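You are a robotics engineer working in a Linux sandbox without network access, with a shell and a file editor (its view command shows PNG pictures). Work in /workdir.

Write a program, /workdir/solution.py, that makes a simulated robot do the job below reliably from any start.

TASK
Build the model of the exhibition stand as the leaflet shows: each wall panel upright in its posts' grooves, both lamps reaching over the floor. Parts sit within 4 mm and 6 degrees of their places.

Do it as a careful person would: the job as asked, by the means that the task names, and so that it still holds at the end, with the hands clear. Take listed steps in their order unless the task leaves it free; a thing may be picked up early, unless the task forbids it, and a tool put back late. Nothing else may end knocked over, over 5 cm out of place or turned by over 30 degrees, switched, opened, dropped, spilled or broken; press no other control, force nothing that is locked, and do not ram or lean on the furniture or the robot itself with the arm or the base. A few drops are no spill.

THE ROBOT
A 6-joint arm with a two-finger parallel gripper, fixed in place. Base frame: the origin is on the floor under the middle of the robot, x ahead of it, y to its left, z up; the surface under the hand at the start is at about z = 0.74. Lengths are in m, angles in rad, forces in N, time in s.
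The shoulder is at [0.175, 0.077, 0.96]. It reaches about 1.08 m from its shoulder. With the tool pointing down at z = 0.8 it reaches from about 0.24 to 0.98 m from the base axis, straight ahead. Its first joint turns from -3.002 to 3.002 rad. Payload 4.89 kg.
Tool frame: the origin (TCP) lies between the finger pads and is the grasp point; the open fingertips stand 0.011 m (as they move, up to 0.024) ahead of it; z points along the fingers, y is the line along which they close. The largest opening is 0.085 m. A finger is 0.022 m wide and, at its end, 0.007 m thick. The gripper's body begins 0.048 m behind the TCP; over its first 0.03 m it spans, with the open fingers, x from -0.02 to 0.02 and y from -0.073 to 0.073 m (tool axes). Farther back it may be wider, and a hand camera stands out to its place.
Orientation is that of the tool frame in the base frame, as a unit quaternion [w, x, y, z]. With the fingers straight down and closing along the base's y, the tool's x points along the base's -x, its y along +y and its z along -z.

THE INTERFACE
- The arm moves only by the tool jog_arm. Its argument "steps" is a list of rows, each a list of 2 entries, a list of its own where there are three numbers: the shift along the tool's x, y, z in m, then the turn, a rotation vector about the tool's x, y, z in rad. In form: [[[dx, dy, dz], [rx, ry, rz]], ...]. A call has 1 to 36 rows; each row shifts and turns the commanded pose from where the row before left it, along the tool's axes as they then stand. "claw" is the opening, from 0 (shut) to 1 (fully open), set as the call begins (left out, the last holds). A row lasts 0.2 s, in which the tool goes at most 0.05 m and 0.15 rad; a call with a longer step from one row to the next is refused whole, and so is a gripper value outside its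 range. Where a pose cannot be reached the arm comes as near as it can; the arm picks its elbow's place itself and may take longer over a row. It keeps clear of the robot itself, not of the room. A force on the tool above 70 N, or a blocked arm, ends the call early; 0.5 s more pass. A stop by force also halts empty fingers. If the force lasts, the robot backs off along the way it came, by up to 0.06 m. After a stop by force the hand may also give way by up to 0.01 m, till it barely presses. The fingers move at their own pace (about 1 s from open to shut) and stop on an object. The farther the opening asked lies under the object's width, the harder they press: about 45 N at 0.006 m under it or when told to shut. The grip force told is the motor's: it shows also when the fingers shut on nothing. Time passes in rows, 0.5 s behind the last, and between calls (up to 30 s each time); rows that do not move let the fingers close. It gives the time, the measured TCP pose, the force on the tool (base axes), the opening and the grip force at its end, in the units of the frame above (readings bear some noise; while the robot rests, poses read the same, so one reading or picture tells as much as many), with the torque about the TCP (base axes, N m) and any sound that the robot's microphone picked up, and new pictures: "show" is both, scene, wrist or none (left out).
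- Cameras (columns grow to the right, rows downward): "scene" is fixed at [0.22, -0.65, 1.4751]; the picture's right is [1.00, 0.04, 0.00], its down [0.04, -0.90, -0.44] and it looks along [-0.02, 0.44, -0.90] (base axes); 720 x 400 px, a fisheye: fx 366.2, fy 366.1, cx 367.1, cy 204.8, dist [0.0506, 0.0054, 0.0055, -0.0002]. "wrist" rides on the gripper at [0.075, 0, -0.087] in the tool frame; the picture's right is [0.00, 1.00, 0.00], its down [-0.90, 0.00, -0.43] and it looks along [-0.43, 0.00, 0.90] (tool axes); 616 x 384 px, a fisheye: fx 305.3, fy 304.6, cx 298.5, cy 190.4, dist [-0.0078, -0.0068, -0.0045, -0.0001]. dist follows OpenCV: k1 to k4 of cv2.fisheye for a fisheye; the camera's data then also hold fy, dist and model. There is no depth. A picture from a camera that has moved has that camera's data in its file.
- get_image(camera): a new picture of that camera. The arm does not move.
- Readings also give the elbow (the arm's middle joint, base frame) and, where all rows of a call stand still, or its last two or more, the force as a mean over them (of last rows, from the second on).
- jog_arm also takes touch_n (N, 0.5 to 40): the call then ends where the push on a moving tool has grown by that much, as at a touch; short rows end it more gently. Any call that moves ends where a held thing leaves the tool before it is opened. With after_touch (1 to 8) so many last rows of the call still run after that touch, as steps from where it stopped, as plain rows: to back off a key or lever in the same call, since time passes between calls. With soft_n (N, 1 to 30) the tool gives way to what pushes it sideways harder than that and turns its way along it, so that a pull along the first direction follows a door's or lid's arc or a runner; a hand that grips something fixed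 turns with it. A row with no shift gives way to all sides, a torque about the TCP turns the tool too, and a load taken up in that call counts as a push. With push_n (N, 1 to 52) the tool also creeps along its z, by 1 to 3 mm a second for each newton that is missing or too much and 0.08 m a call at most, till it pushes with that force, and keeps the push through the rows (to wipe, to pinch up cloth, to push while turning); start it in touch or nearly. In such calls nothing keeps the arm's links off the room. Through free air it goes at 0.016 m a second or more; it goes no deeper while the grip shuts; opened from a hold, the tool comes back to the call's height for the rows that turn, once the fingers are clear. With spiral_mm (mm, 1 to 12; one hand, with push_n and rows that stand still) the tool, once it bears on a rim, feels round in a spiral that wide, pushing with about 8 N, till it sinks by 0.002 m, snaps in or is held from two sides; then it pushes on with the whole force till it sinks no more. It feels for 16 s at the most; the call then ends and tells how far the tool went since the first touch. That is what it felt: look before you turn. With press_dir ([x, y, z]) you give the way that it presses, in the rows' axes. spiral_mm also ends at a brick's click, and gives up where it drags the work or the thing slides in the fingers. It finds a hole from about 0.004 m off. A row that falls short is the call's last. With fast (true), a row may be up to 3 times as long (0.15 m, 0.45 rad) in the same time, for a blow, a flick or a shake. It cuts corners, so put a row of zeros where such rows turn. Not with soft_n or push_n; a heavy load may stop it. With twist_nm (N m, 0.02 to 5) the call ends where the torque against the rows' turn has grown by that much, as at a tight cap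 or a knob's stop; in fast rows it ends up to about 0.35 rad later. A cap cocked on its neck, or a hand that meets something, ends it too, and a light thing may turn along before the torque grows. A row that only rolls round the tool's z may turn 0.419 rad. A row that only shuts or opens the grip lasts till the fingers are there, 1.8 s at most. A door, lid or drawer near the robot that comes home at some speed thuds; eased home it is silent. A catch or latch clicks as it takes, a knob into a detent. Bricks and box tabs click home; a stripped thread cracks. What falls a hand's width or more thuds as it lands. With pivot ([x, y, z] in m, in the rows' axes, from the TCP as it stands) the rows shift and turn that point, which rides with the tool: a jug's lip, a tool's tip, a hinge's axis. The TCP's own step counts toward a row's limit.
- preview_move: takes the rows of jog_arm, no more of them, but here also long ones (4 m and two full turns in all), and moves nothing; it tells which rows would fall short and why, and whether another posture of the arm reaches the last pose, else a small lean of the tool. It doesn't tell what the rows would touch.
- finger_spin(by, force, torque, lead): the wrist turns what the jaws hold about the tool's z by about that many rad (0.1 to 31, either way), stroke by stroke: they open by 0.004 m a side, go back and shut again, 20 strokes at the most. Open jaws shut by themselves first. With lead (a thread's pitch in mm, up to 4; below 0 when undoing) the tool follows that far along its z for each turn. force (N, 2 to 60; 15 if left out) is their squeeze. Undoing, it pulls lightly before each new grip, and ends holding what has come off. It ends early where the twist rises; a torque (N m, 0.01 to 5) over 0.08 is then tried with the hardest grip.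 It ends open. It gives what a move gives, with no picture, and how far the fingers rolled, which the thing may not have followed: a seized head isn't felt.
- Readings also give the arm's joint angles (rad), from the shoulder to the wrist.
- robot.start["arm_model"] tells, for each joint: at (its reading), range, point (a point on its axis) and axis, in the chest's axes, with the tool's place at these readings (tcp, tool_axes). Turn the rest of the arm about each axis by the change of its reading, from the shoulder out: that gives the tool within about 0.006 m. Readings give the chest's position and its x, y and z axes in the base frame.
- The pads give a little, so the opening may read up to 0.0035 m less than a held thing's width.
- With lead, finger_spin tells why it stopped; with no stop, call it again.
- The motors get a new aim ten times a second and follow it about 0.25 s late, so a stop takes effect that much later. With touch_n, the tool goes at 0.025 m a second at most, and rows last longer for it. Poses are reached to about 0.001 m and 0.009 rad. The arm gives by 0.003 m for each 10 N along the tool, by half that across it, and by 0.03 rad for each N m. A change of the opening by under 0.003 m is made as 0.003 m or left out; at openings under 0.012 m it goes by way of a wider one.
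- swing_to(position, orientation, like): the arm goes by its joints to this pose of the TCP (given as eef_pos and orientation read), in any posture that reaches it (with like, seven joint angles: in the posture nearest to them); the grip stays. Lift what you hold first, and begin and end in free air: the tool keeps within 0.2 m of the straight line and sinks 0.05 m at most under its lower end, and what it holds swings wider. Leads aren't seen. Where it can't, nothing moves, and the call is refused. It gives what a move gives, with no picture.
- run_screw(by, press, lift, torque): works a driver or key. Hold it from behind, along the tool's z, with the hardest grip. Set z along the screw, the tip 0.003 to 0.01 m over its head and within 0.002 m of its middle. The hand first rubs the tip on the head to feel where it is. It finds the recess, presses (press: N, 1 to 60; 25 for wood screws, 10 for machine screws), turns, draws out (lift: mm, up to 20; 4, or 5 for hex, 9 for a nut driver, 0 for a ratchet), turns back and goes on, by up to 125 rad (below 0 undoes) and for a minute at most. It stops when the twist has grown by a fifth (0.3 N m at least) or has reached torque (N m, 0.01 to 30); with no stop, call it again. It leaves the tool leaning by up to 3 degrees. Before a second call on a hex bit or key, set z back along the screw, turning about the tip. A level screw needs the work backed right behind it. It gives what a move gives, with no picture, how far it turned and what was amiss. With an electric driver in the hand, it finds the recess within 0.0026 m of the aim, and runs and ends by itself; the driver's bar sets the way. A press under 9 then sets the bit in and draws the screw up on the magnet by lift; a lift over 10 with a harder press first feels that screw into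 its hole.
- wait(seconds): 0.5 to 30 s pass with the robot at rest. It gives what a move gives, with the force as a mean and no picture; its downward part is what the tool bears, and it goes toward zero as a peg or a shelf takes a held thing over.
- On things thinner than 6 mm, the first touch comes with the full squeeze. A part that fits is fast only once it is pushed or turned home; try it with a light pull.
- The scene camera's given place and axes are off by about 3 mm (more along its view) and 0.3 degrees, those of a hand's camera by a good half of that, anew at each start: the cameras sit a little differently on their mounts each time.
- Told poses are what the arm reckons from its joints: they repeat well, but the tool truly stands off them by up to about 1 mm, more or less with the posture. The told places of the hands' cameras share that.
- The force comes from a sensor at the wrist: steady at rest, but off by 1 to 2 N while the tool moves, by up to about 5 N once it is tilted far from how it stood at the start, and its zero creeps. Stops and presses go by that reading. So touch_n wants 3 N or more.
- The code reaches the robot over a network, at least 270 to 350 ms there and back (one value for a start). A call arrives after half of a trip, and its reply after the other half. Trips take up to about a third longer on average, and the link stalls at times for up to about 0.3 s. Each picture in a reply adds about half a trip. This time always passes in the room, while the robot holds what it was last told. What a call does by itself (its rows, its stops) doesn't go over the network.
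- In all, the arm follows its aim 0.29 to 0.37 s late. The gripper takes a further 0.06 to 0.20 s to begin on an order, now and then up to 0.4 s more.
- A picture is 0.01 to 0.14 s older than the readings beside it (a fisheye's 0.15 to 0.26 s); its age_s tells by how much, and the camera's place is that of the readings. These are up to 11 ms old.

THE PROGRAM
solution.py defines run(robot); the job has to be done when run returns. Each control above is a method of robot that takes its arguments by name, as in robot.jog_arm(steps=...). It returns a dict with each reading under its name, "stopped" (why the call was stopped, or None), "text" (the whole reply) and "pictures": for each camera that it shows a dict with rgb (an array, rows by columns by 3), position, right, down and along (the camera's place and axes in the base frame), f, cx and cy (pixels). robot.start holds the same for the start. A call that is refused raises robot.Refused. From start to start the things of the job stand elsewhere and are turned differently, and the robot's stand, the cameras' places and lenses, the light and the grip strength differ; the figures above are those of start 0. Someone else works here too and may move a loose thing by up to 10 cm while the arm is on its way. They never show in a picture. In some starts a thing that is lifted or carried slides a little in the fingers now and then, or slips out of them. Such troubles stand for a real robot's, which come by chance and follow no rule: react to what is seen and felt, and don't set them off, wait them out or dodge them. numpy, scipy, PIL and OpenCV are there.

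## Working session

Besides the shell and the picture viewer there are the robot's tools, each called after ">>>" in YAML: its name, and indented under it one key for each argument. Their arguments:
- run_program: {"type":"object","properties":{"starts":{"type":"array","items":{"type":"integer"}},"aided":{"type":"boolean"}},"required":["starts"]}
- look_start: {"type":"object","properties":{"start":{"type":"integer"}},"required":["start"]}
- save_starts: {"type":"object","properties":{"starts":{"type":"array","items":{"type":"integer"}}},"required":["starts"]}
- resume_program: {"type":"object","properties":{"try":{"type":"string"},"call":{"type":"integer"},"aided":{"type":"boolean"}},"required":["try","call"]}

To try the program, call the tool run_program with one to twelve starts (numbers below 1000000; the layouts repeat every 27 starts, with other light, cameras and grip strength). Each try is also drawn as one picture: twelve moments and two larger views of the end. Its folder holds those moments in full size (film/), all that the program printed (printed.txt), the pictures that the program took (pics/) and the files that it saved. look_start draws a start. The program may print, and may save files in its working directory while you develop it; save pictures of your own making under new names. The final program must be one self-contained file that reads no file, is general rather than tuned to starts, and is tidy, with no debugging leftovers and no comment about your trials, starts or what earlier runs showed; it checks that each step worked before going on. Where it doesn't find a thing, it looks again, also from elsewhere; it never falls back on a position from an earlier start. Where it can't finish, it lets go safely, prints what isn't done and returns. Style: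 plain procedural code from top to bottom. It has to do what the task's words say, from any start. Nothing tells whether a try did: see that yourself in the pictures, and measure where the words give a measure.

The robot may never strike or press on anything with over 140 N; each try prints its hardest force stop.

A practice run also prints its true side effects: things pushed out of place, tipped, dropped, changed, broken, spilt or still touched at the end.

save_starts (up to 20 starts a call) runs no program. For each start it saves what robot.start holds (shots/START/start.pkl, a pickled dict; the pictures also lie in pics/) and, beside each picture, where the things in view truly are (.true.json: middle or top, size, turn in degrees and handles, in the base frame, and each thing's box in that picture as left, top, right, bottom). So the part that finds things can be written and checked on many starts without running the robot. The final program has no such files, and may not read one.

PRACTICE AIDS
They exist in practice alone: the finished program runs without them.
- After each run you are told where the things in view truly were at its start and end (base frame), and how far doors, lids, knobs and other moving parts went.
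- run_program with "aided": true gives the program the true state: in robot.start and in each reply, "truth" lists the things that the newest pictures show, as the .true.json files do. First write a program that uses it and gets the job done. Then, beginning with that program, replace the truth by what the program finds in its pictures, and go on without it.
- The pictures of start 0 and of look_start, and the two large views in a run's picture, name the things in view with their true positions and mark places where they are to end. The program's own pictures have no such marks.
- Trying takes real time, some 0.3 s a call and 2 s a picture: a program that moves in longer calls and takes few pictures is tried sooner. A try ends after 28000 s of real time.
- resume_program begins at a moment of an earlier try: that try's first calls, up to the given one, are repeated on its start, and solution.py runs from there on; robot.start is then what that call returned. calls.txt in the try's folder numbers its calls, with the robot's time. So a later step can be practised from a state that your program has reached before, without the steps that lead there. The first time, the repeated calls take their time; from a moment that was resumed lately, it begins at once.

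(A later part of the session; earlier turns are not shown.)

>>> run_program:
  starts: [424,425,426,427,428,429,430,431,432,433,434,435]

```text
start 424: the program ran to its end; ended at 894 s after 311 calls; force stops 0; side effects: none; picture: runs/045_start424/film.png
truly, at the start (base frame, m): model floor middle [0.552, 0.539, 0.754], turned -45.0 degrees; grooved post middle [0.668, 0.343, 0.821], turned -45.0 degrees; grooved post middle [0.704, 0.308, 0.821], turned -45.0 degrees; grooved post middle [0.704, 0.378, 0.821], turned -45.0 degrees; grooved post middle [0.739, 0.343, 0.821], turned -45.0 degrees; grooved post middle [0.739, 0.414, 0.821], turned -45.0 degrees; grooved post middle [0.774, 0.378, 0.821], turned -45.0 degrees; white wall panel middle [0.206, 0.659, 0.804], turned -45.0 degrees; orange wall panel middle [0.249, 0.701, 0.804], turned -45.0 degrees; teal wall panel middle [0.291, 0.744, 0.804], turned -45.0 degrees; purple wall panel middle [0.331, 0.784, 0.804], turned -45.0 degrees; model counter middle [0.841, 0.293, 0.766], turned -75.0 degrees; model plinth middle [0.874, 0.347, 0.765], turned -31.0 degrees; model tower middle [0.906, 0.259, 0.778], turned 131.0 degrees; model table middle [0.634, 0.235, 0.769], turned -21.0 degrees; fascia beam middle [0.305, 0.45, 0.751], turned -52.0 degrees
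truly, at the end (base frame, m): model floor middle [0.552, 0.539, 0.754], turned -45.0 degrees; grooved post middle [0.65, 0.572, 0.823], turned 45.0 degrees; grooved post middle [0.585, 0.376, 0.823], turned 45.0 degrees; grooved post middle [0.585, 0.636, 0.823], turned -45.0 degrees; grooved post middle [0.39, 0.571, 0.823], turned -45.0 degrees; grooved post middle [0.52, 0.701, 0.823], turned -45.0 degrees; grooved post middle [0.715, 0.507, 0.823], turned -45.0 degrees; white wall panel middle [0.617, 0.604, 0.828], turned 135.0 degrees; orange wall panel middle [0.682, 0.539, 0.828], turned 135.0 degrees; teal wall panel middle [0.553, 0.669, 0.828], turned 135.0 degrees; purple wall panel middle [0.454, 0.636, 0.828], turned 45.0 degrees; model counter middle [0.57, 0.457, 0.788], turned 135.0 degrees; model plinth middle [0.513, 0.627, 0.787], turned -45.0 degrees; model tower middle [0.637, 0.503, 0.8], turned -135.0 degrees; model table middle [0.496, 0.546, 0.791], turned 23.0 degrees; fascia beam middle [0.488, 0.474, 0.9], turned -45.0 degrees
The stand is built.

start 425: the program ran to its end; ended at 1126 s after 385 calls; force stops 0; side effects: none; picture: runs/045_start425/film.png
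truly, at the start (base frame, m): model floor middle [0.456, 0.607, 0.754], turned 130.0 degrees; grooved post middle [0.598, 0.414, 0.821], turned -45.0 degrees; grooved post middle [0.633, 0.378, 0.821], turned -45.0 degrees; grooved post middle [0.633, 0.449, 0.821], turned -45.0 degrees; grooved post middle [0.668, 0.414, 0.821], turned -45.0 degrees; grooved post middle [0.668, 0.484, 0.821], turned -45.0 degrees; grooved post middle [0.704, 0.449, 0.821], turned -45.0 degrees; white wall panel middle [0.136, 0.73, 0.804], turned -45.0 degrees; orange wall panel middle [0.178, 0.772, 0.804], turned -45.0 degrees; teal wall panel middle [0.221, 0.815, 0.804], turned -45.0 degrees; purple wall panel middle [0.26, 0.854, 0.804], turned -45.0 degrees; model counter middle [0.498, 0.335, 0.766], turned 167.0 degrees; model plinth middle [0.385, 0.414, 0.765], turned 21.0 degrees; model tower middle [0.694, 0.348, 0.778], turned -179.0 degrees; model table middle [0.608, 0.252, 0.769], turned 38.0 degrees; fascia beam middle [0.278, 0.446, 0.751], turned -47.0 degrees
truly, at the end (base frame, m): model floor middle [0.456, 0.607, 0.754], turned 130.0 degrees; grooved post middle [0.356, 0.582, 0.823], turned 40.0 degrees; grooved post middle [0.475, 0.442, 0.823], turned 40.0 degrees; grooved post middle [0.297, 0.653, 0.823], turned -140.0 degrees; grooved post middle [0.416, 0.512, 0.823], turned -49.0 degrees; grooved post middle [0.437, 0.771, 0.823], turned -50.0 degrees; grooved post middle [0.616, 0.561, 0.823], turned -50.0 degrees; white wall panel middle [0.386, 0.547, 0.828], turned -50.0 degrees; orange wall panel middle [0.326, 0.618, 0.828], turned -50.0 degrees; teal wall panel middle [0.445, 0.478, 0.828], turned 130.0 degrees; purple wall panel middle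 [0.546, 0.501, 0.828], turned -140.0 degrees; model counter middle [0.445, 0.689, 0.788], turned -50.0 degrees; model plinth middle [0.488, 0.515, 0.787], turned -50.0 degrees; model tower middle [0.375, 0.649, 0.8], turned 130.0 degrees; model table middle [0.512, 0.595, 0.791], turned 73.0 degrees; fascia beam middle [0.527, 0.666, 0.9], turned 130.0 degrees
Trouble: the post slipped out of the fingers.
Trouble: the post slipped out of the fingers.
The stand is built.

start 426: the program ran to its end; ended at 1294 s after 419 calls; force stops 0; side effects: none; picture: runs/045_start426/film.png
truly, at the start (base frame, m): model floor middle [0.55, 0.582, 0.754], turned 148.0 degrees; grooved post middle [0.704, 0.378, 0.821], turned -45.0 degrees; grooved post middle [0.739, 0.343, 0.821], turned -45.0 degrees; grooved post middle [0.739, 0.414, 0.821], turned -45.0 degrees; grooved post middle [0.774, 0.378, 0.821], turned -45.0 degrees; grooved post middle [0.774, 0.449, 0.821], turned -45.0 degrees; grooved post middle [0.81, 0.414, 0.821], turned -45.0 degrees; white wall panel middle [0.242, 0.694, 0.804], turned -45.0 degrees; orange wall panel middle [0.284, 0.737, 0.804], turned -45.0 degrees; teal wall panel middle [0.327, 0.779, 0.804], turned -45.0 degrees; purple wall panel middle [0.366, 0.819, 0.804], turned -45.0 degrees; model counter middle [0.619, 0.301, 0.766], turned 150.0 degrees; model plinth middle [0.707, 0.28, 0.765], turned -34.0 degrees; model tower middle [0.864, 0.372, 0.778], turned -107.0 degrees; model table middle [0.926, 0.225, 0.769], turned -115.0 degrees; fascia beam middle [0.445, 0.383, 0.751], turned -47.0 degrees
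truly, at the end (base frame, m): model floor middle [0.55, 0.582, 0.754], turned 148.0 degrees; grooved post middle [0.541, 0.479, 0.823], turned 58.0 degrees; grooved post middle [0.384, 0.577, 0.823], turned 58.0 degrees; grooved post middle [0.619, 0.431, 0.823], turned -32.0 degrees; grooved post middle [0.463, 0.528, 0.823], turned -32.0 degrees; grooved post middle [0.716, 0.587, 0.823], turned -32.0 degrees; grooved post middle [0.482, 0.733, 0.823], turned -32.0 degrees; white wall panel middle [0.502, 0.504, 0.828], turned 148.0 degrees; orange wall panel middle [0.423, 0.553, 0.828], turned 148.0 degrees; teal wall panel middle [0.58, 0.456, 0.828], turned 148.0 degrees; purple wall panel middle [0.667, 0.51, 0.828], turned -122.0 degrees; model counter middle [0.514, 0.657, 0.788], turned 148.0 degrees; model plinth middle [0.608, 0.504, 0.787], turned -32.0 degrees; model tower middle [0.46, 0.596, 0.8], turned -32.0 degrees; model table middle [0.607, 0.588, 0.791], turned 155.0 degrees; fascia beam middle [0.599, 0.66, 0.9], turned -32.0 degrees
Trouble: the table slipped out of the fingers.
Trouble: the tower slipped out of the fingers.
The stand is built.

start 427: the program ran to its end; ended at 896 s after 312 calls; force stops 0; side effects: none; picture: runs/045_start427/film.png
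truly, at the start (base frame, m): model floor middle [0.612, 0.522, 0.754], turned -42.0 degrees; grooved post middle [0.739, 0.343, 0.821], turned -45.0 degrees; grooved post middle [0.774, 0.308, 0.821], turned -45.0 degrees; grooved post middle [0.774, 0.378, 0.821], turned -45.0 degrees; grooved post middle [0.81, 0.343, 0.821], turned -45.0 degrees; grooved post middle [0.81, 0.414, 0.821], turned -45.0 degrees; grooved post middle [0.845, 0.378, 0.821], turned -45.0 degrees; white wall panel middle [0.277, 0.659, 0.804], turned -45.0 degrees; orange wall panel middle [0.32, 0.701, 0.804], turned -45.0 degrees; teal wall panel middle [0.362, 0.744, 0.804], turned -45.0 degrees; purple wall panel middle [0.402, 0.784, 0.804], turned -45.0 degrees; model counter middle [0.622, 0.224, 0.766], turned -133.0 degrees; model plinth middle [0.726, 0.222, 0.765], turned 5.0 degrees; model tower middle [0.883, 0.512, 0.778], turned -147.0 degrees; model table middle [0.692, 0.281, 0.769], turned 136.0 degrees; fascia beam middle [0.496, 0.357, 0.751], turned -54.0 degrees
truly, at the end (base frame, m): model floor middle [0.612, 0.522, 0.754], turned -42.0 degrees; grooved post middle [0.639, 0.621, 0.823], turned 48.0 degrees; grooved post middle [0.448, 0.545, 0.823], turned 48.0 degrees; grooved post middle [0.571, 0.682, 0.823], turned -42.0 degrees; grooved post middle [0.654, 0.361, 0.823], turned -42.0 degrees; grooved post middle [0.776, 0.499, 0.823], turned -42.0 degrees; grooved post middle [0.708, 0.56, 0.823], turned -42.0 degrees; white wall panel middle [0.674, 0.591, 0.828], turned 138.0 degrees; orange wall panel middle [0.743, 0.529, 0.828], turned 138.0 degrees; teal wall panel middle [0.605, 0.652, 0.828], turned 138.0 degrees; purple wall panel middle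 [0.509, 0.614, 0.828], turned 48.0 degrees; model counter middle [0.635, 0.442, 0.788], turned 138.0 degrees; model plinth middle [0.569, 0.608, 0.787], turned -42.0 degrees; model tower middle [0.699, 0.491, 0.8], turned -132.0 degrees; model table middle [0.555, 0.525, 0.791], turned -172.0 degrees; fascia beam middle [0.551, 0.453, 0.9], turned -42.0 degrees
The stand is built.

start 428: the program ran to its end; ended at 992 s after 354 calls; force stops 0; side effects: none; picture: runs/045_start428/film.png
truly, at the start (base frame, m): model floor middle [0.317, 0.631, 0.754], turned 146.0 degrees; grooved post middle [0.491, 0.449, 0.821], turned -45.0 degrees; grooved post middle [0.527, 0.414, 0.821], turned -45.0 degrees; grooved post middle [0.527, 0.485, 0.821], turned -45.0 degrees; grooved post middle [0.562, 0.449, 0.821], turned -45.0 degrees; grooved post middle [0.562, 0.52, 0.821], turned -45.0 degrees; grooved post middle [0.597, 0.485, 0.821], turned -45.0 degrees; white wall panel middle [0.029, 0.765, 0.804], turned -45.0 degrees; orange wall panel middle [0.072, 0.807, 0.804], turned -45.0 degrees; teal wall panel middle [0.114, 0.85, 0.804], turned -45.0 degrees; purple wall panel middle [0.154, 0.89, 0.804], turned -45.0 degrees; model counter middle [0.49, 0.251, 0.766], turned -54.0 degrees; model plinth middle [0.655, 0.478, 0.765], turned -129.0 degrees; model tower middle [0.668, 0.235, 0.778], turned 172.0 degrees; model table middle [0.514, 0.165, 0.769], turned -97.0 degrees; fascia beam middle [0.241, 0.429, 0.751], turned -49.0 degrees
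truly, at the end (base frame, m): model floor middle [0.317, 0.631, 0.754], turned 146.0 degrees; grooved post middle [0.227, 0.581, 0.823], turned 56.0 degrees; grooved post middle [0.379, 0.477, 0.823], turned 56.0 degrees; grooved post middle [0.151, 0.633, 0.823], turned -34.0 degrees; grooved post middle [0.303, 0.529, 0.823], turned -34.0 degrees; grooved post middle [0.255, 0.785, 0.823], turned -124.0 degrees; grooved post middle [0.483, 0.629, 0.823], turned -34.0 degrees; white wall panel middle [0.265, 0.555, 0.828], turned -35.0 degrees; orange wall panel middle [0.189, 0.607, 0.828], turned -34.0 degrees; teal wall panel middle [0.34, 0.503, 0.828], turned 145.0 degrees; purple wall panel middle [0.43, 0.552, 0.828], turned -124.0 degrees; model counter middle [0.285, 0.708, 0.788], turned 146.0 degrees; model plinth middle [0.371, 0.551, 0.787], turned 146.0 degrees; model tower middle [0.227, 0.65, 0.8], turned -124.0 degrees; model table middle [0.374, 0.634, 0.791], turned -45.0 degrees; fascia beam middle [0.369, 0.707, 0.9], turned -34.0 degrees
Trouble: the post slipped out of the fingers.
The stand is built.

start 429: the program ran to its end; ended at 964 s after 341 calls; force stops 0; side effects: none; picture: runs/045_start429/film.png
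truly, at the start (base frame, m): model floor middle [0.385, 0.675, 0.754], turned -48.0 degrees; grooved post middle [0.562, 0.449, 0.821], turned -45.0 degrees; grooved post middle [0.598, 0.414, 0.821], turned -45.0 degrees; grooved post middle [0.598, 0.484, 0.821], turned -45.0 degrees; grooved post middle [0.633, 0.449, 0.821], turned -45.0 degrees; grooved post middle [0.633, 0.52, 0.821], turned -45.0 degrees; grooved post middle [0.668, 0.484, 0.821], turned -45.0 degrees; white wall panel middle [0.1, 0.765, 0.804], turned -45.0 degrees; orange wall panel middle [0.143, 0.807, 0.804], turned -45.0 degrees; teal wall panel middle [0.185, 0.85, 0.804], turned -45.0 degrees; purple wall panel middle [0.225, 0.89, 0.804], turned -45.0 degrees; model counter middle [0.703, 0.551, 0.766], turned 165.0 degrees; model plinth middle [0.795, 0.682, 0.765], turned -85.0 degrees; model tower middle [0.696, 0.399, 0.778], turned -135.0 degrees; model table middle [0.507, 0.245, 0.769], turned -46.0 degrees; fascia beam middle [0.209, 0.561, 0.751], turned -44.0 degrees
truly, at the end (base frame, m): model floor middle [0.385, 0.675, 0.754], turned -48.0 degrees; grooved post middle [0.547, 0.636, 0.823], turned 43.0 degrees; grooved post middle [0.411, 0.511, 0.823], turned 42.0 degrees; grooved post middle [0.484, 0.704, 0.823], turned -48.0 degrees; grooved post middle [0.224, 0.715, 0.823], turned -48.0 degrees; grooved post middle [0.36, 0.839, 0.823], turned -48.0 degrees; grooved post middle [0.422, 0.771, 0.823], turned -48.0 degrees; white wall panel middle [0.454, 0.737, 0.828], turned -48.0 degrees; orange wall panel middle [0.516, 0.669, 0.828], turned -47.0 degrees; teal wall panel middle [0.391, 0.805, 0.828], turned -48.0 degrees; purple wall panel middle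 [0.293, 0.778, 0.828], turned -137.0 degrees; model counter middle [0.4, 0.593, 0.788], turned -47.0 degrees; model plinth middle [0.351, 0.765, 0.787], turned -138.0 degrees; model tower middle [0.469, 0.636, 0.8], turned 133.0 degrees; model table middle [0.329, 0.685, 0.791], turned 21.0 degrees; fascia beam middle [0.318, 0.613, 0.9], turned 132.0 degrees
Trouble: the table was not where it had been.
Trouble: the beam slipped out of the fingers.
The stand is built.

start 430: the program ran to its end; ended at 940 s after 348 calls; force stops 0; side effects: none; picture: runs/045_start430/film.png
truly, at the start (base frame, m): model floor middle [0.653, -0.035, 0.754], turned 101.0 degrees; grooved post middle [0.615, -0.28, 0.821], turned -90.0 degrees; grooved post middle [0.615, -0.33, 0.821], turned -90.0 degrees; grooved post middle [0.665, -0.28, 0.821], turned -90.0 degrees; grooved post middle [0.665, -0.33, 0.821], turned -90.0 degrees; grooved post middle [0.715, -0.28, 0.821], turned -90.0 degrees; grooved post middle [0.715, -0.33, 0.821], turned -90.0 degrees; white wall panel middle [0.512, 0.27, 0.804], turned -90.0 degrees; orange wall panel middle [0.572, 0.27, 0.804], turned -90.0 degrees; teal wall panel middle [0.632, 0.27, 0.804], turned -90.0 degrees; purple wall panel middle [0.688, 0.27, 0.804], turned -90.0 degrees; model counter middle [0.693, -0.372, 0.766], turned -167.0 degrees; model plinth middle [0.663, -0.509, 0.765], turned 82.0 degrees; model tower middle [0.437, -0.307, 0.778], turned 5.0 degrees; model table middle [0.542, -0.303, 0.769], turned -175.0 degrees; fascia beam middle [0.438, 0.005, 0.751], turned -93.0 degrees
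truly, at the end (base frame, m): model floor middle [0.653, -0.035, 0.754], turned 101.0 degrees; grooved post middle [0.572, -0.097, 0.823], turned 11.0 degrees; grooved post middle [0.537, 0.083, 0.823], turned 11.0 degrees; grooved post middle [0.589, -0.188, 0.823], turned -79.0 degrees; grooved post middle [0.554, -0.007, 0.823], turned -79.0 degrees; grooved post middle [0.77, -0.153, 0.823], turned -79.0 degrees; grooved post middle [0.718, 0.118, 0.823], turned -79.0 degrees; white wall panel middle [0.563, -0.051, 0.828], turned -79.0 degrees; orange wall panel middle [0.546, 0.038, 0.828], turned -79.0 degrees; teal wall panel middle [0.581, -0.142, 0.828], turned 101.0 degrees; purple wall panel middle [0.679, -0.17, 0.828], turned 11.0 degrees; model counter middle [0.684, 0.042, 0.788], turned 101.0 degrees; model plinth middle [0.636, -0.13, 0.787], turned 101.0 degrees; model tower middle [0.603, 0.042, 0.8], turned 11.0 degrees; model table middle [0.696, -0.072, 0.791], turned 134.0 degrees; fascia beam middle [0.744, -0.017, 0.9], turned 101.0 degrees
The stand is built.

start 431: the program ran to its end; ended at 948 s after 330 calls; force stops 0; side effects: none; picture: runs/045_start431/film.png
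truly, at the start (base frame, m): model floor middle [0.429, 0.638, 0.754], turned -45.0 degrees; grooved post middle [0.597, 0.485, 0.821], turned -45.0 degrees; grooved post middle [0.633, 0.449, 0.821], turned -45.0 degrees; grooved post middle [0.633, 0.52, 0.821], turned -45.0 degrees; grooved post middle [0.668, 0.485, 0.821], turned -45.0 degrees; grooved post middle [0.668, 0.555, 0.821], turned -45.0 degrees; grooved post middle [0.703, 0.52, 0.821], turned -45.0 degrees; white wall panel middle [0.135, 0.8, 0.804], turned -45.0 degrees; orange wall panel middle [0.178, 0.843, 0.804], turned -45.0 degrees; teal wall panel middle [0.22, 0.885, 0.804], turned -45.0 degrees; purple wall panel middle [0.26, 0.925, 0.804], turned -45.0 degrees; model counter middle [0.476, 0.402, 0.766], turned -121.0 degrees; model plinth middle [0.571, 0.262, 0.765], turned 103.0 degrees; model tower middle [0.707, 0.619, 0.778], turned -122.0 degrees; model table middle [0.678, 0.393, 0.769], turned -103.0 degrees; fascia beam middle [0.304, 0.508, 0.751], turned -47.0 degrees
truly, at the end (base frame, m): model floor middle [0.429, 0.638, 0.754], turned -45.0 degrees; grooved post middle [0.592, 0.606, 0.823], turned 45.0 degrees; grooved post middle [0.463, 0.475, 0.823], turned 45.0 degrees; grooved post middle [0.527, 0.671, 0.823], turned -45.0 degrees; grooved post middle [0.267, 0.67, 0.823], turned -45.0 degrees; grooved post middle [0.396, 0.801, 0.823], turned -45.0 degrees; grooved post middle [0.461, 0.736, 0.823], turned -45.0 degrees; white wall panel middle [0.494, 0.704, 0.828], turned -45.0 degrees; orange wall panel middle [0.559, 0.639, 0.828], turned 135.0 degrees; teal wall panel middle [0.429, 0.769, 0.828], turned -45.0 degrees; purple wall panel middle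 [0.332, 0.736, 0.828], turned -135.0 degrees; model counter middle [0.447, 0.557, 0.788], turned 135.0 degrees; model plinth middle [0.39, 0.726, 0.787], turned -135.0 degrees; model tower middle [0.514, 0.603, 0.8], turned 45.0 degrees; model table middle [0.373, 0.644, 0.791], turned -149.0 degrees; fascia beam middle [0.365, 0.573, 0.9], turned -45.0 degrees
The stand is built.

start 432: the program ran to its end; ended at 920 s after 329 calls; force stops 0; side effects: none; picture: runs/045_start432/film.png
truly, at the start (base frame, m): model floor middle [0.42, -0.409, 0.754], turned -149.0 degrees; grooved post middle [0.237, -0.562, 0.821], turned -135.0 degrees; grooved post middle [0.202, -0.597, 0.821], turned -135.0 degrees; grooved post middle [0.272, -0.597, 0.821], turned -135.0 degrees; grooved post middle [0.237, -0.633, 0.821], turned -135.0 degrees; grooved post middle [0.308, -0.633, 0.821], turned -135.0 degrees; grooved post middle [0.272, -0.668, 0.821], turned -135.0 degrees; white wall panel middle [0.553, -0.1, 0.804], turned -135.0 degrees; orange wall panel middle [0.595, -0.143, 0.804], turned -135.0 degrees; teal wall panel middle [0.638, -0.185, 0.804], turned -135.0 degrees; purple wall panel middle [0.678, -0.225, 0.804], turned -135.0 degrees; model counter middle [0.052, -0.652, 0.766], turned 25.0 degrees; model plinth middle [0.391, -0.717, 0.765], turned 29.0 degrees; model tower middle [0.181, -0.492, 0.778], turned 121.0 degrees; model table middle [0.216, -0.75, 0.769], turned 48.0 degrees; fascia beam middle [0.231, -0.306, 0.751], turned -131.0 degrees
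truly, at the end (base frame, m): model floor middle [0.42, -0.409, 0.754], turned -149.0 degrees; grooved post middle [0.35, -0.559, 0.823], turned 121.0 degrees; grooved post middle [0.49, -0.259, 0.823], turned 31.0 degrees; grooved post middle [0.428, -0.512, 0.823], turned -149.0 degrees; grooved post middle [0.254, -0.402, 0.823], turned 121.0 degrees; grooved post middle [0.586, -0.416, 0.823], turned -149.0 degrees; grooved post middle [0.507, -0.464, 0.823], turned 31.0 degrees; white wall panel middle [0.468, -0.488, 0.828], turned 31.0 degrees; orange wall panel middle [0.389, -0.535, 0.828], turned 32.0 degrees; teal wall panel middle [0.547, -0.44, 0.828], turned -149.0 degrees; purple wall panel middle [0.538, -0.337, 0.828], turned 121.0 degrees; model counter middle [0.337, -0.407, 0.788], turned 31.0 degrees; model plinth middle [0.515, -0.392, 0.787], turned -59.0 degrees; model tower middle [0.365, -0.483, 0.8], turned -149.0 degrees; model table middle [0.44, -0.356, 0.791], turned -12.0 degrees; fascia beam middle [0.372, -0.33, 0.9], turned 31.0 degrees
The stand is built.

start 433: the program ran to its end; ended at 1007 s after 341 calls; force stops 0; side effects: none; picture: runs/045_start433/film.png
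truly, at the start (base frame, m): model floor middle [0.504, 0.555, 0.754], turned -45.0 degrees; grooved post middle [0.668, 0.414, 0.821], turned -45.0 degrees; grooved post middle [0.704, 0.378, 0.821], turned -45.0 degrees; grooved post middle [0.704, 0.449, 0.821], turned -45.0 degrees; grooved post middle [0.739, 0.414, 0.821], turned -45.0 degrees; grooved post middle [0.739, 0.484, 0.821], turned -45.0 degrees; grooved post middle [0.774, 0.449, 0.821], turned -45.0 degrees; white wall panel middle [0.206, 0.73, 0.804], turned -45.0 degrees; orange wall panel middle [0.249, 0.772, 0.804], turned -45.0 degrees; teal wall panel middle [0.291, 0.815, 0.804], turned -45.0 degrees; purple wall panel middle [0.331, 0.854, 0.804], turned -45.0 degrees; model counter middle [0.588, 0.319, 0.766], turned 40.0 degrees; model plinth middle [0.77, 0.335, 0.765], turned 94.0 degrees; model tower middle [0.582, 0.241, 0.778], turned -53.0 degrees; model table middle [0.808, 0.202, 0.769], turned 108.0 degrees; fascia beam middle [0.373, 0.462, 0.751], turned -51.0 degrees
truly, at the end (base frame, m): model floor middle [0.504, 0.555, 0.754], turned -45.0 degrees; grooved post middle [0.602, 0.587, 0.823], turned 45.0 degrees; grooved post middle [0.536, 0.392, 0.823], turned 45.0 degrees; grooved post middle [0.667, 0.522, 0.823], turned -45.0 degrees; grooved post middle [0.342, 0.589, 0.823], turned -46.0 degrees; grooved post middle [0.473, 0.718, 0.823], turned -44.0 degrees; grooved post middle [0.537, 0.653, 0.823], turned -45.0 degrees; white wall panel middle [0.57, 0.62, 0.828], turned 134.0 degrees; orange wall panel middle [0.634, 0.555, 0.828], turned 135.0 degrees; teal wall panel middle [0.506, 0.685, 0.828], turned -46.0 degrees; purple wall panel middle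 [0.407, 0.653, 0.828], turned -135.0 degrees; model counter middle [0.522, 0.474, 0.788], turned -46.0 degrees; model plinth middle [0.466, 0.643, 0.787], turned 45.0 degrees; model tower middle [0.589, 0.519, 0.8], turned 44.0 degrees; model table middle [0.447, 0.563, 0.791], turned 154.0 degrees; fascia beam middle [0.439, 0.49, 0.9], turned 135.0 degrees
Trouble: the fingers did not get the lamp.
The stand is built.

start 434: the program ran to its end; ended at 1090 s after 347 calls; force stops 0; side effects: none; picture: runs/045_start434/film.png
truly, at the start (base frame, m): model floor middle [0.546, 0.641, 0.754], turned -52.0 degrees; grooved post middle [0.704, 0.449, 0.821], turned -45.0 degrees; grooved post middle [0.739, 0.414, 0.821], turned -45.0 degrees; grooved post middle [0.739, 0.484, 0.821], turned -45.0 degrees; grooved post middle [0.774, 0.449, 0.821], turned -45.0 degrees; grooved post middle [0.774, 0.52, 0.821], turned -45.0 degrees; grooved post middle [0.81, 0.484, 0.821], turned -45.0 degrees; white wall panel middle [0.242, 0.765, 0.804], turned -45.0 degrees; orange wall panel middle [0.284, 0.807, 0.804], turned -45.0 degrees; teal wall panel middle [0.327, 0.85, 0.804], turned -45.0 degrees; purple wall panel middle [0.366, 0.89, 0.804], turned -45.0 degrees; model counter middle [0.689, 0.341, 0.766], turned -120.0 degrees; model plinth middle [0.567, 0.304, 0.765], turned -37.0 degrees; model tower middle [0.36, 0.525, 0.778], turned -59.0 degrees; model table middle [0.555, 0.361, 0.769], turned 147.0 degrees; fascia beam middle [0.431, 0.524, 0.751], turned -45.0 degrees
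truly, at the end (base frame, m): model floor middle [0.52, 0.611, 0.754], turned -51.0 degrees; grooved post middle [0.678, 0.561, 0.823], turned 39.0 degrees; grooved post middle [0.535, 0.445, 0.823], turned 39.0 degrees; grooved post middle [0.621, 0.632, 0.823], turned -51.0 degrees; grooved post middle [0.362, 0.66, 0.823], turned -51.0 degrees; grooved post middle [0.505, 0.776, 0.823], turned -51.0 degrees; grooved post middle [0.563, 0.704, 0.823], turned -51.0 degrees; white wall panel middle [0.593, 0.668, 0.828], turned -51.0 degrees; orange wall panel middle [0.649, 0.598, 0.828], turned 129.0 degrees; teal wall panel middle [0.534, 0.74, 0.828], turned -52.0 degrees; purple wall panel middle [0.435, 0.718, 0.828], turned -141.0 degrees; model counter middle [0.529, 0.528, 0.788], turned 129.0 degrees; model plinth middle [0.491, 0.702, 0.787], turned -141.0 degrees; model tower middle [0.601, 0.566, 0.8], turned -51.0 degrees; model table middle [0.464, 0.624, 0.791], turned -176.0 degrees; fascia beam middle [0.782, 0.204, 0.751], turned 171.0 degrees
Trouble: the lamp was not where it had been.
Trouble: the plinth slipped out of the fingers.
Trouble: there is no way to bring the lamp to its place.
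Trouble: there is no way to bring the lamp to its place.
Trouble: there is no way to bring the lamp to its place.
Trouble: there is no way to bring the lamp to its place.
Trouble: there is no way to bring the lamp to its place.
Not done: lamp, beam.

start 435: the program ran to its end; ended at 958 s after 349 calls; force stops 0; side effects: none; picture: runs/045_start435/film.png
truly, at the start (base frame, m): model floor middle [0.546, 0.585, 0.754], turned -51.0 degrees; grooved post middle [0.668, 0.414, 0.821], turned -45.0 degrees; grooved post middle [0.704, 0.378, 0.821], turned -45.0 degrees; grooved post middle [0.704, 0.449, 0.821], turned -45.0 degrees; grooved post middle [0.739, 0.414, 0.821], turned -45.0 degrees; grooved post middle [0.739, 0.484, 0.821], turned -45.0 degrees; grooved post middle [0.774, 0.449, 0.821], turned -45.0 degrees; white wall panel middle [0.206, 0.73, 0.804], turned -45.0 degrees; orange wall panel middle [0.249, 0.772, 0.804], turned -45.0 degrees; teal wall panel middle [0.291, 0.815, 0.804], turned -45.0 degrees; purple wall panel middle [0.331, 0.854, 0.804], turned -45.0 degrees; model counter middle [0.856, 0.273, 0.766], turned 77.0 degrees; model plinth middle [0.549, 0.297, 0.765], turned -75.0 degrees; model tower middle [0.729, 0.225, 0.778], turned 142.0 degrees; model table middle [0.5, 0.378, 0.769], turned -73.0 degrees; fascia beam middle [0.317, 0.516, 0.751], turned 138.0 degrees
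truly, at the end (base frame, m): model floor middle [0.546, 0.585, 0.754], turned -51.0 degrees; grooved post middle [0.705, 0.536, 0.823], turned 39.0 degrees; grooved post middle [0.562, 0.42, 0.823], turned 39.0 degrees; grooved post middle [0.646, 0.607, 0.823], turned -51.0 degrees; grooved post middle [0.387, 0.633, 0.823], turned -51.0 degrees; grooved post middle [0.53, 0.75, 0.823], turned -51.0 degrees; grooved post middle [0.588, 0.679, 0.823], turned -51.0 degrees; white wall panel middle [0.617, 0.643, 0.828], turned -50.0 degrees; orange wall panel middle [0.676, 0.572, 0.828], turned 129.0 degrees; teal wall panel middle [0.558, 0.715, 0.828], turned -51.0 degrees; purple wall panel middle [0.459, 0.693, 0.828], turned -141.0 degrees; model counter middle [0.555, 0.502, 0.788], turned -50.0 degrees; model plinth middle [0.516, 0.676, 0.787], turned -141.0 degrees; model tower middle [0.627, 0.541, 0.8], turned 130.0 degrees; model table middle [0.49, 0.597, 0.791], turned -61.0 degrees; fascia beam middle [0.475, 0.527, 0.9], turned 129.0 degrees
The stand is built.
```

```bash
cd /workdir; ls; ls runs | tail -20; cat runs/045_start434/printed.txt; ls runs/045_start434; wc -l dev/src/*; cmp solution.py dev/final_045.py && echo same
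```

```text
dev
pics
runs
shots
solution.py
start0
042_start418
042_start419
042_start420
042_start421
042_start422
042_start423
043_start420
044_start414
045_start424
045_start425
045_start426
045_start427
045_start428
045_start429
045_start430
045_start431
045_start432
045_start433
045_start434
045_start435
Trouble: the lamp was not where it had been.
Trouble: the plinth slipped out of the fingers.
Trouble: there is no way to bring the lamp to its place.
Trouble: there is no way to bring the lamp to its place.
Trouble: there is no way to bring the lamp to its place.
Trouble: there is no way to bring the lamp to its place.
Trouble: there is no way to bring the lamp to its place.
Not done: lamp, beam.
calls.txt
film
film.png
pics
printed.txt
solution.py
   155 dev/src/10_geometry.py
   151 dev/src/20_parts.py
    37 dev/src/30_camera.py
    97 dev/src/40_fit.py
   171 dev/src/45_search.py
    28 dev/src/47_calibrate.py
   144 dev/src/50_arm.py
   103 dev/src/60_moves.py
    65 dev/src/65_world.py
   110 dev/src/70_routes.py
    70 dev/src/72_fallen.py
   268 dev/src/75_survey.py
   190 dev/src/80_grasps.py
   326 dev/src/85_handle.py
   150 dev/src/87_ahead.py
    83 dev/src/90_run.py
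  2148 total
same
```

View /workdir/runs/045_start434/film.png

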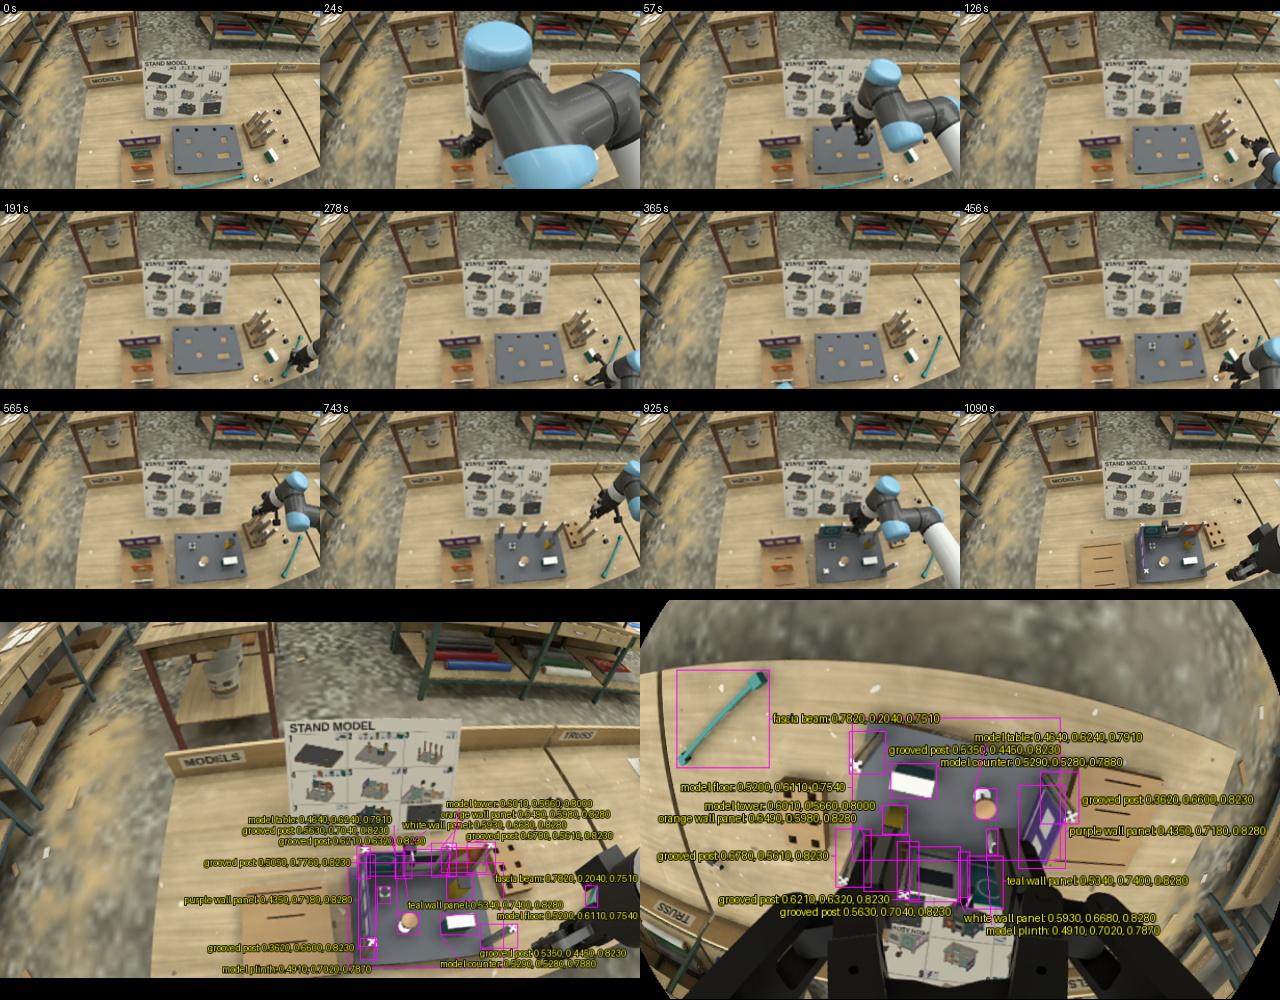

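```bash
cd /workdir; ls runs/045_start434/film runs/045_start434/pics | head -120; tail -40 runs/045_start434/calls.txt | cut -c1-200
```

```text
runs/045_start434/film:
00_0s.png
01_24s.png
02_57s.png
03_126s.png
04_191s.png
05_278s.png
06_365s.png
07_456s.png
08_565s.png
09_743s.png
10_925s.png
11_1090s.png

runs/045_start434/pics:
000_scene.json
000_scene.png
000_wrist.json
000_wrist.png
002_wrist.json
002_wrist.png
004_wrist.json
004_wrist.png
006_wrist.json
006_wrist.png
007_wrist.json
007_wrist.png
009_wrist.json
009_wrist.png
010_wrist.json
010_wrist.png
012_wrist.json
012_wrist.png
013_wrist.json
013_wrist.png
015_wrist.json
015_wrist.png
016_wrist.json
016_wrist.png
018_wrist.json
018_wrist.png
019_wrist.json
019_wrist.png
021_wrist.json
021_wrist.png
022_wrist.json
022_wrist.png
024_wrist.json
024_wrist.png
027_wrist.json
027_wrist.png
032_wrist.json
032_wrist.png
033_wrist.json
033_wrist.png
035_wrist.json
035_wrist.png
036_wrist.json
036_wrist.png
040_wrist.json
040_wrist.png
049_wrist.json
049_wrist.png
056_wrist.json
056_wrist.png
057_wrist.json
057_wrist.png
067_wrist.json
067_wrist.png
068_wrist.json
068_wrist.png
069_wrist.json
069_wrist.png
072_wrist.json
072_wrist.png
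079_wrist.json
079_wrist.png
080_wrist.json
080_wrist.png
082_wrist.json
082_wrist.png
085_wrist.json
085_wrist.png
093_wrist.json
093_wrist.png
099_wrist.json
099_wrist.png
102_wrist.json
102_wrist.png
110_wrist.json
110_wrist.png
117_wrist.json
117_wrist.png
120_wrist.json
120_wrist.png
128_wrist.json
128_wrist.png
133_wrist.json
133_wrist.png
135_wrist.json
135_wrist.png
143_wrist.json
143_wrist.png
152_wrist.json
152_wrist.png
154_wrist.json
154_wrist.png
162_wrist.json
162_wrist.png
169_wrist.json
169_wrist.png
178_wrist.json
178_wrist.png
180_wrist.json
180_wrist.png
188_wrist.json
188_wrist.png
199_wrist.json
199_wrist.png
201_wrist.json
308 976.6 s jog_arm
309 978.9 s jog_arm
310 981.7 s jog_arm
311 983.4 s jog_arm
312 986.5 s jog_arm
313 987.3 s preview_move
314 995.5 s jog_arm
315 996.8 s jog_arm
316 998.3 s jog_arm
317 1001.7 s jog_arm
318 1003.6 s jog_arm
319 1005.4 s jog_arm
320 1010.2 s jog_arm
321 1013.4 s jog_arm
322 1015.2 s jog_arm
323 1018.0 s jog_arm
324 1019.3 s jog_arm
325 1021.9 s jog_arm
326 1023.7 s jog_arm
327 1032.3 s jog_arm
328 1034.5 s jog_arm
329 1037.0 s jog_arm
330 1038.5 s jog_arm
331 1041.5 s jog_arm
332 1042.5 s preview_move
333 1050.7 s jog_arm
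334 1052.7 s jog_arm
335 1054.1 s jog_arm
336 1057.5 s jog_arm
337 1059.3 s jog_arm
338 1060.8 s jog_arm
339 1068.2 s jog_arm
340 1071.2 s jog_arm
341 1073.0 s jog_arm
342 1076.0 s jog_arm
343 1077.2 s jog_arm
344 1082.2 s jog_arm
345 1083.9 s jog_arm
346 1086.9 s jog_arm
347 1090.1 s jog_arm
```

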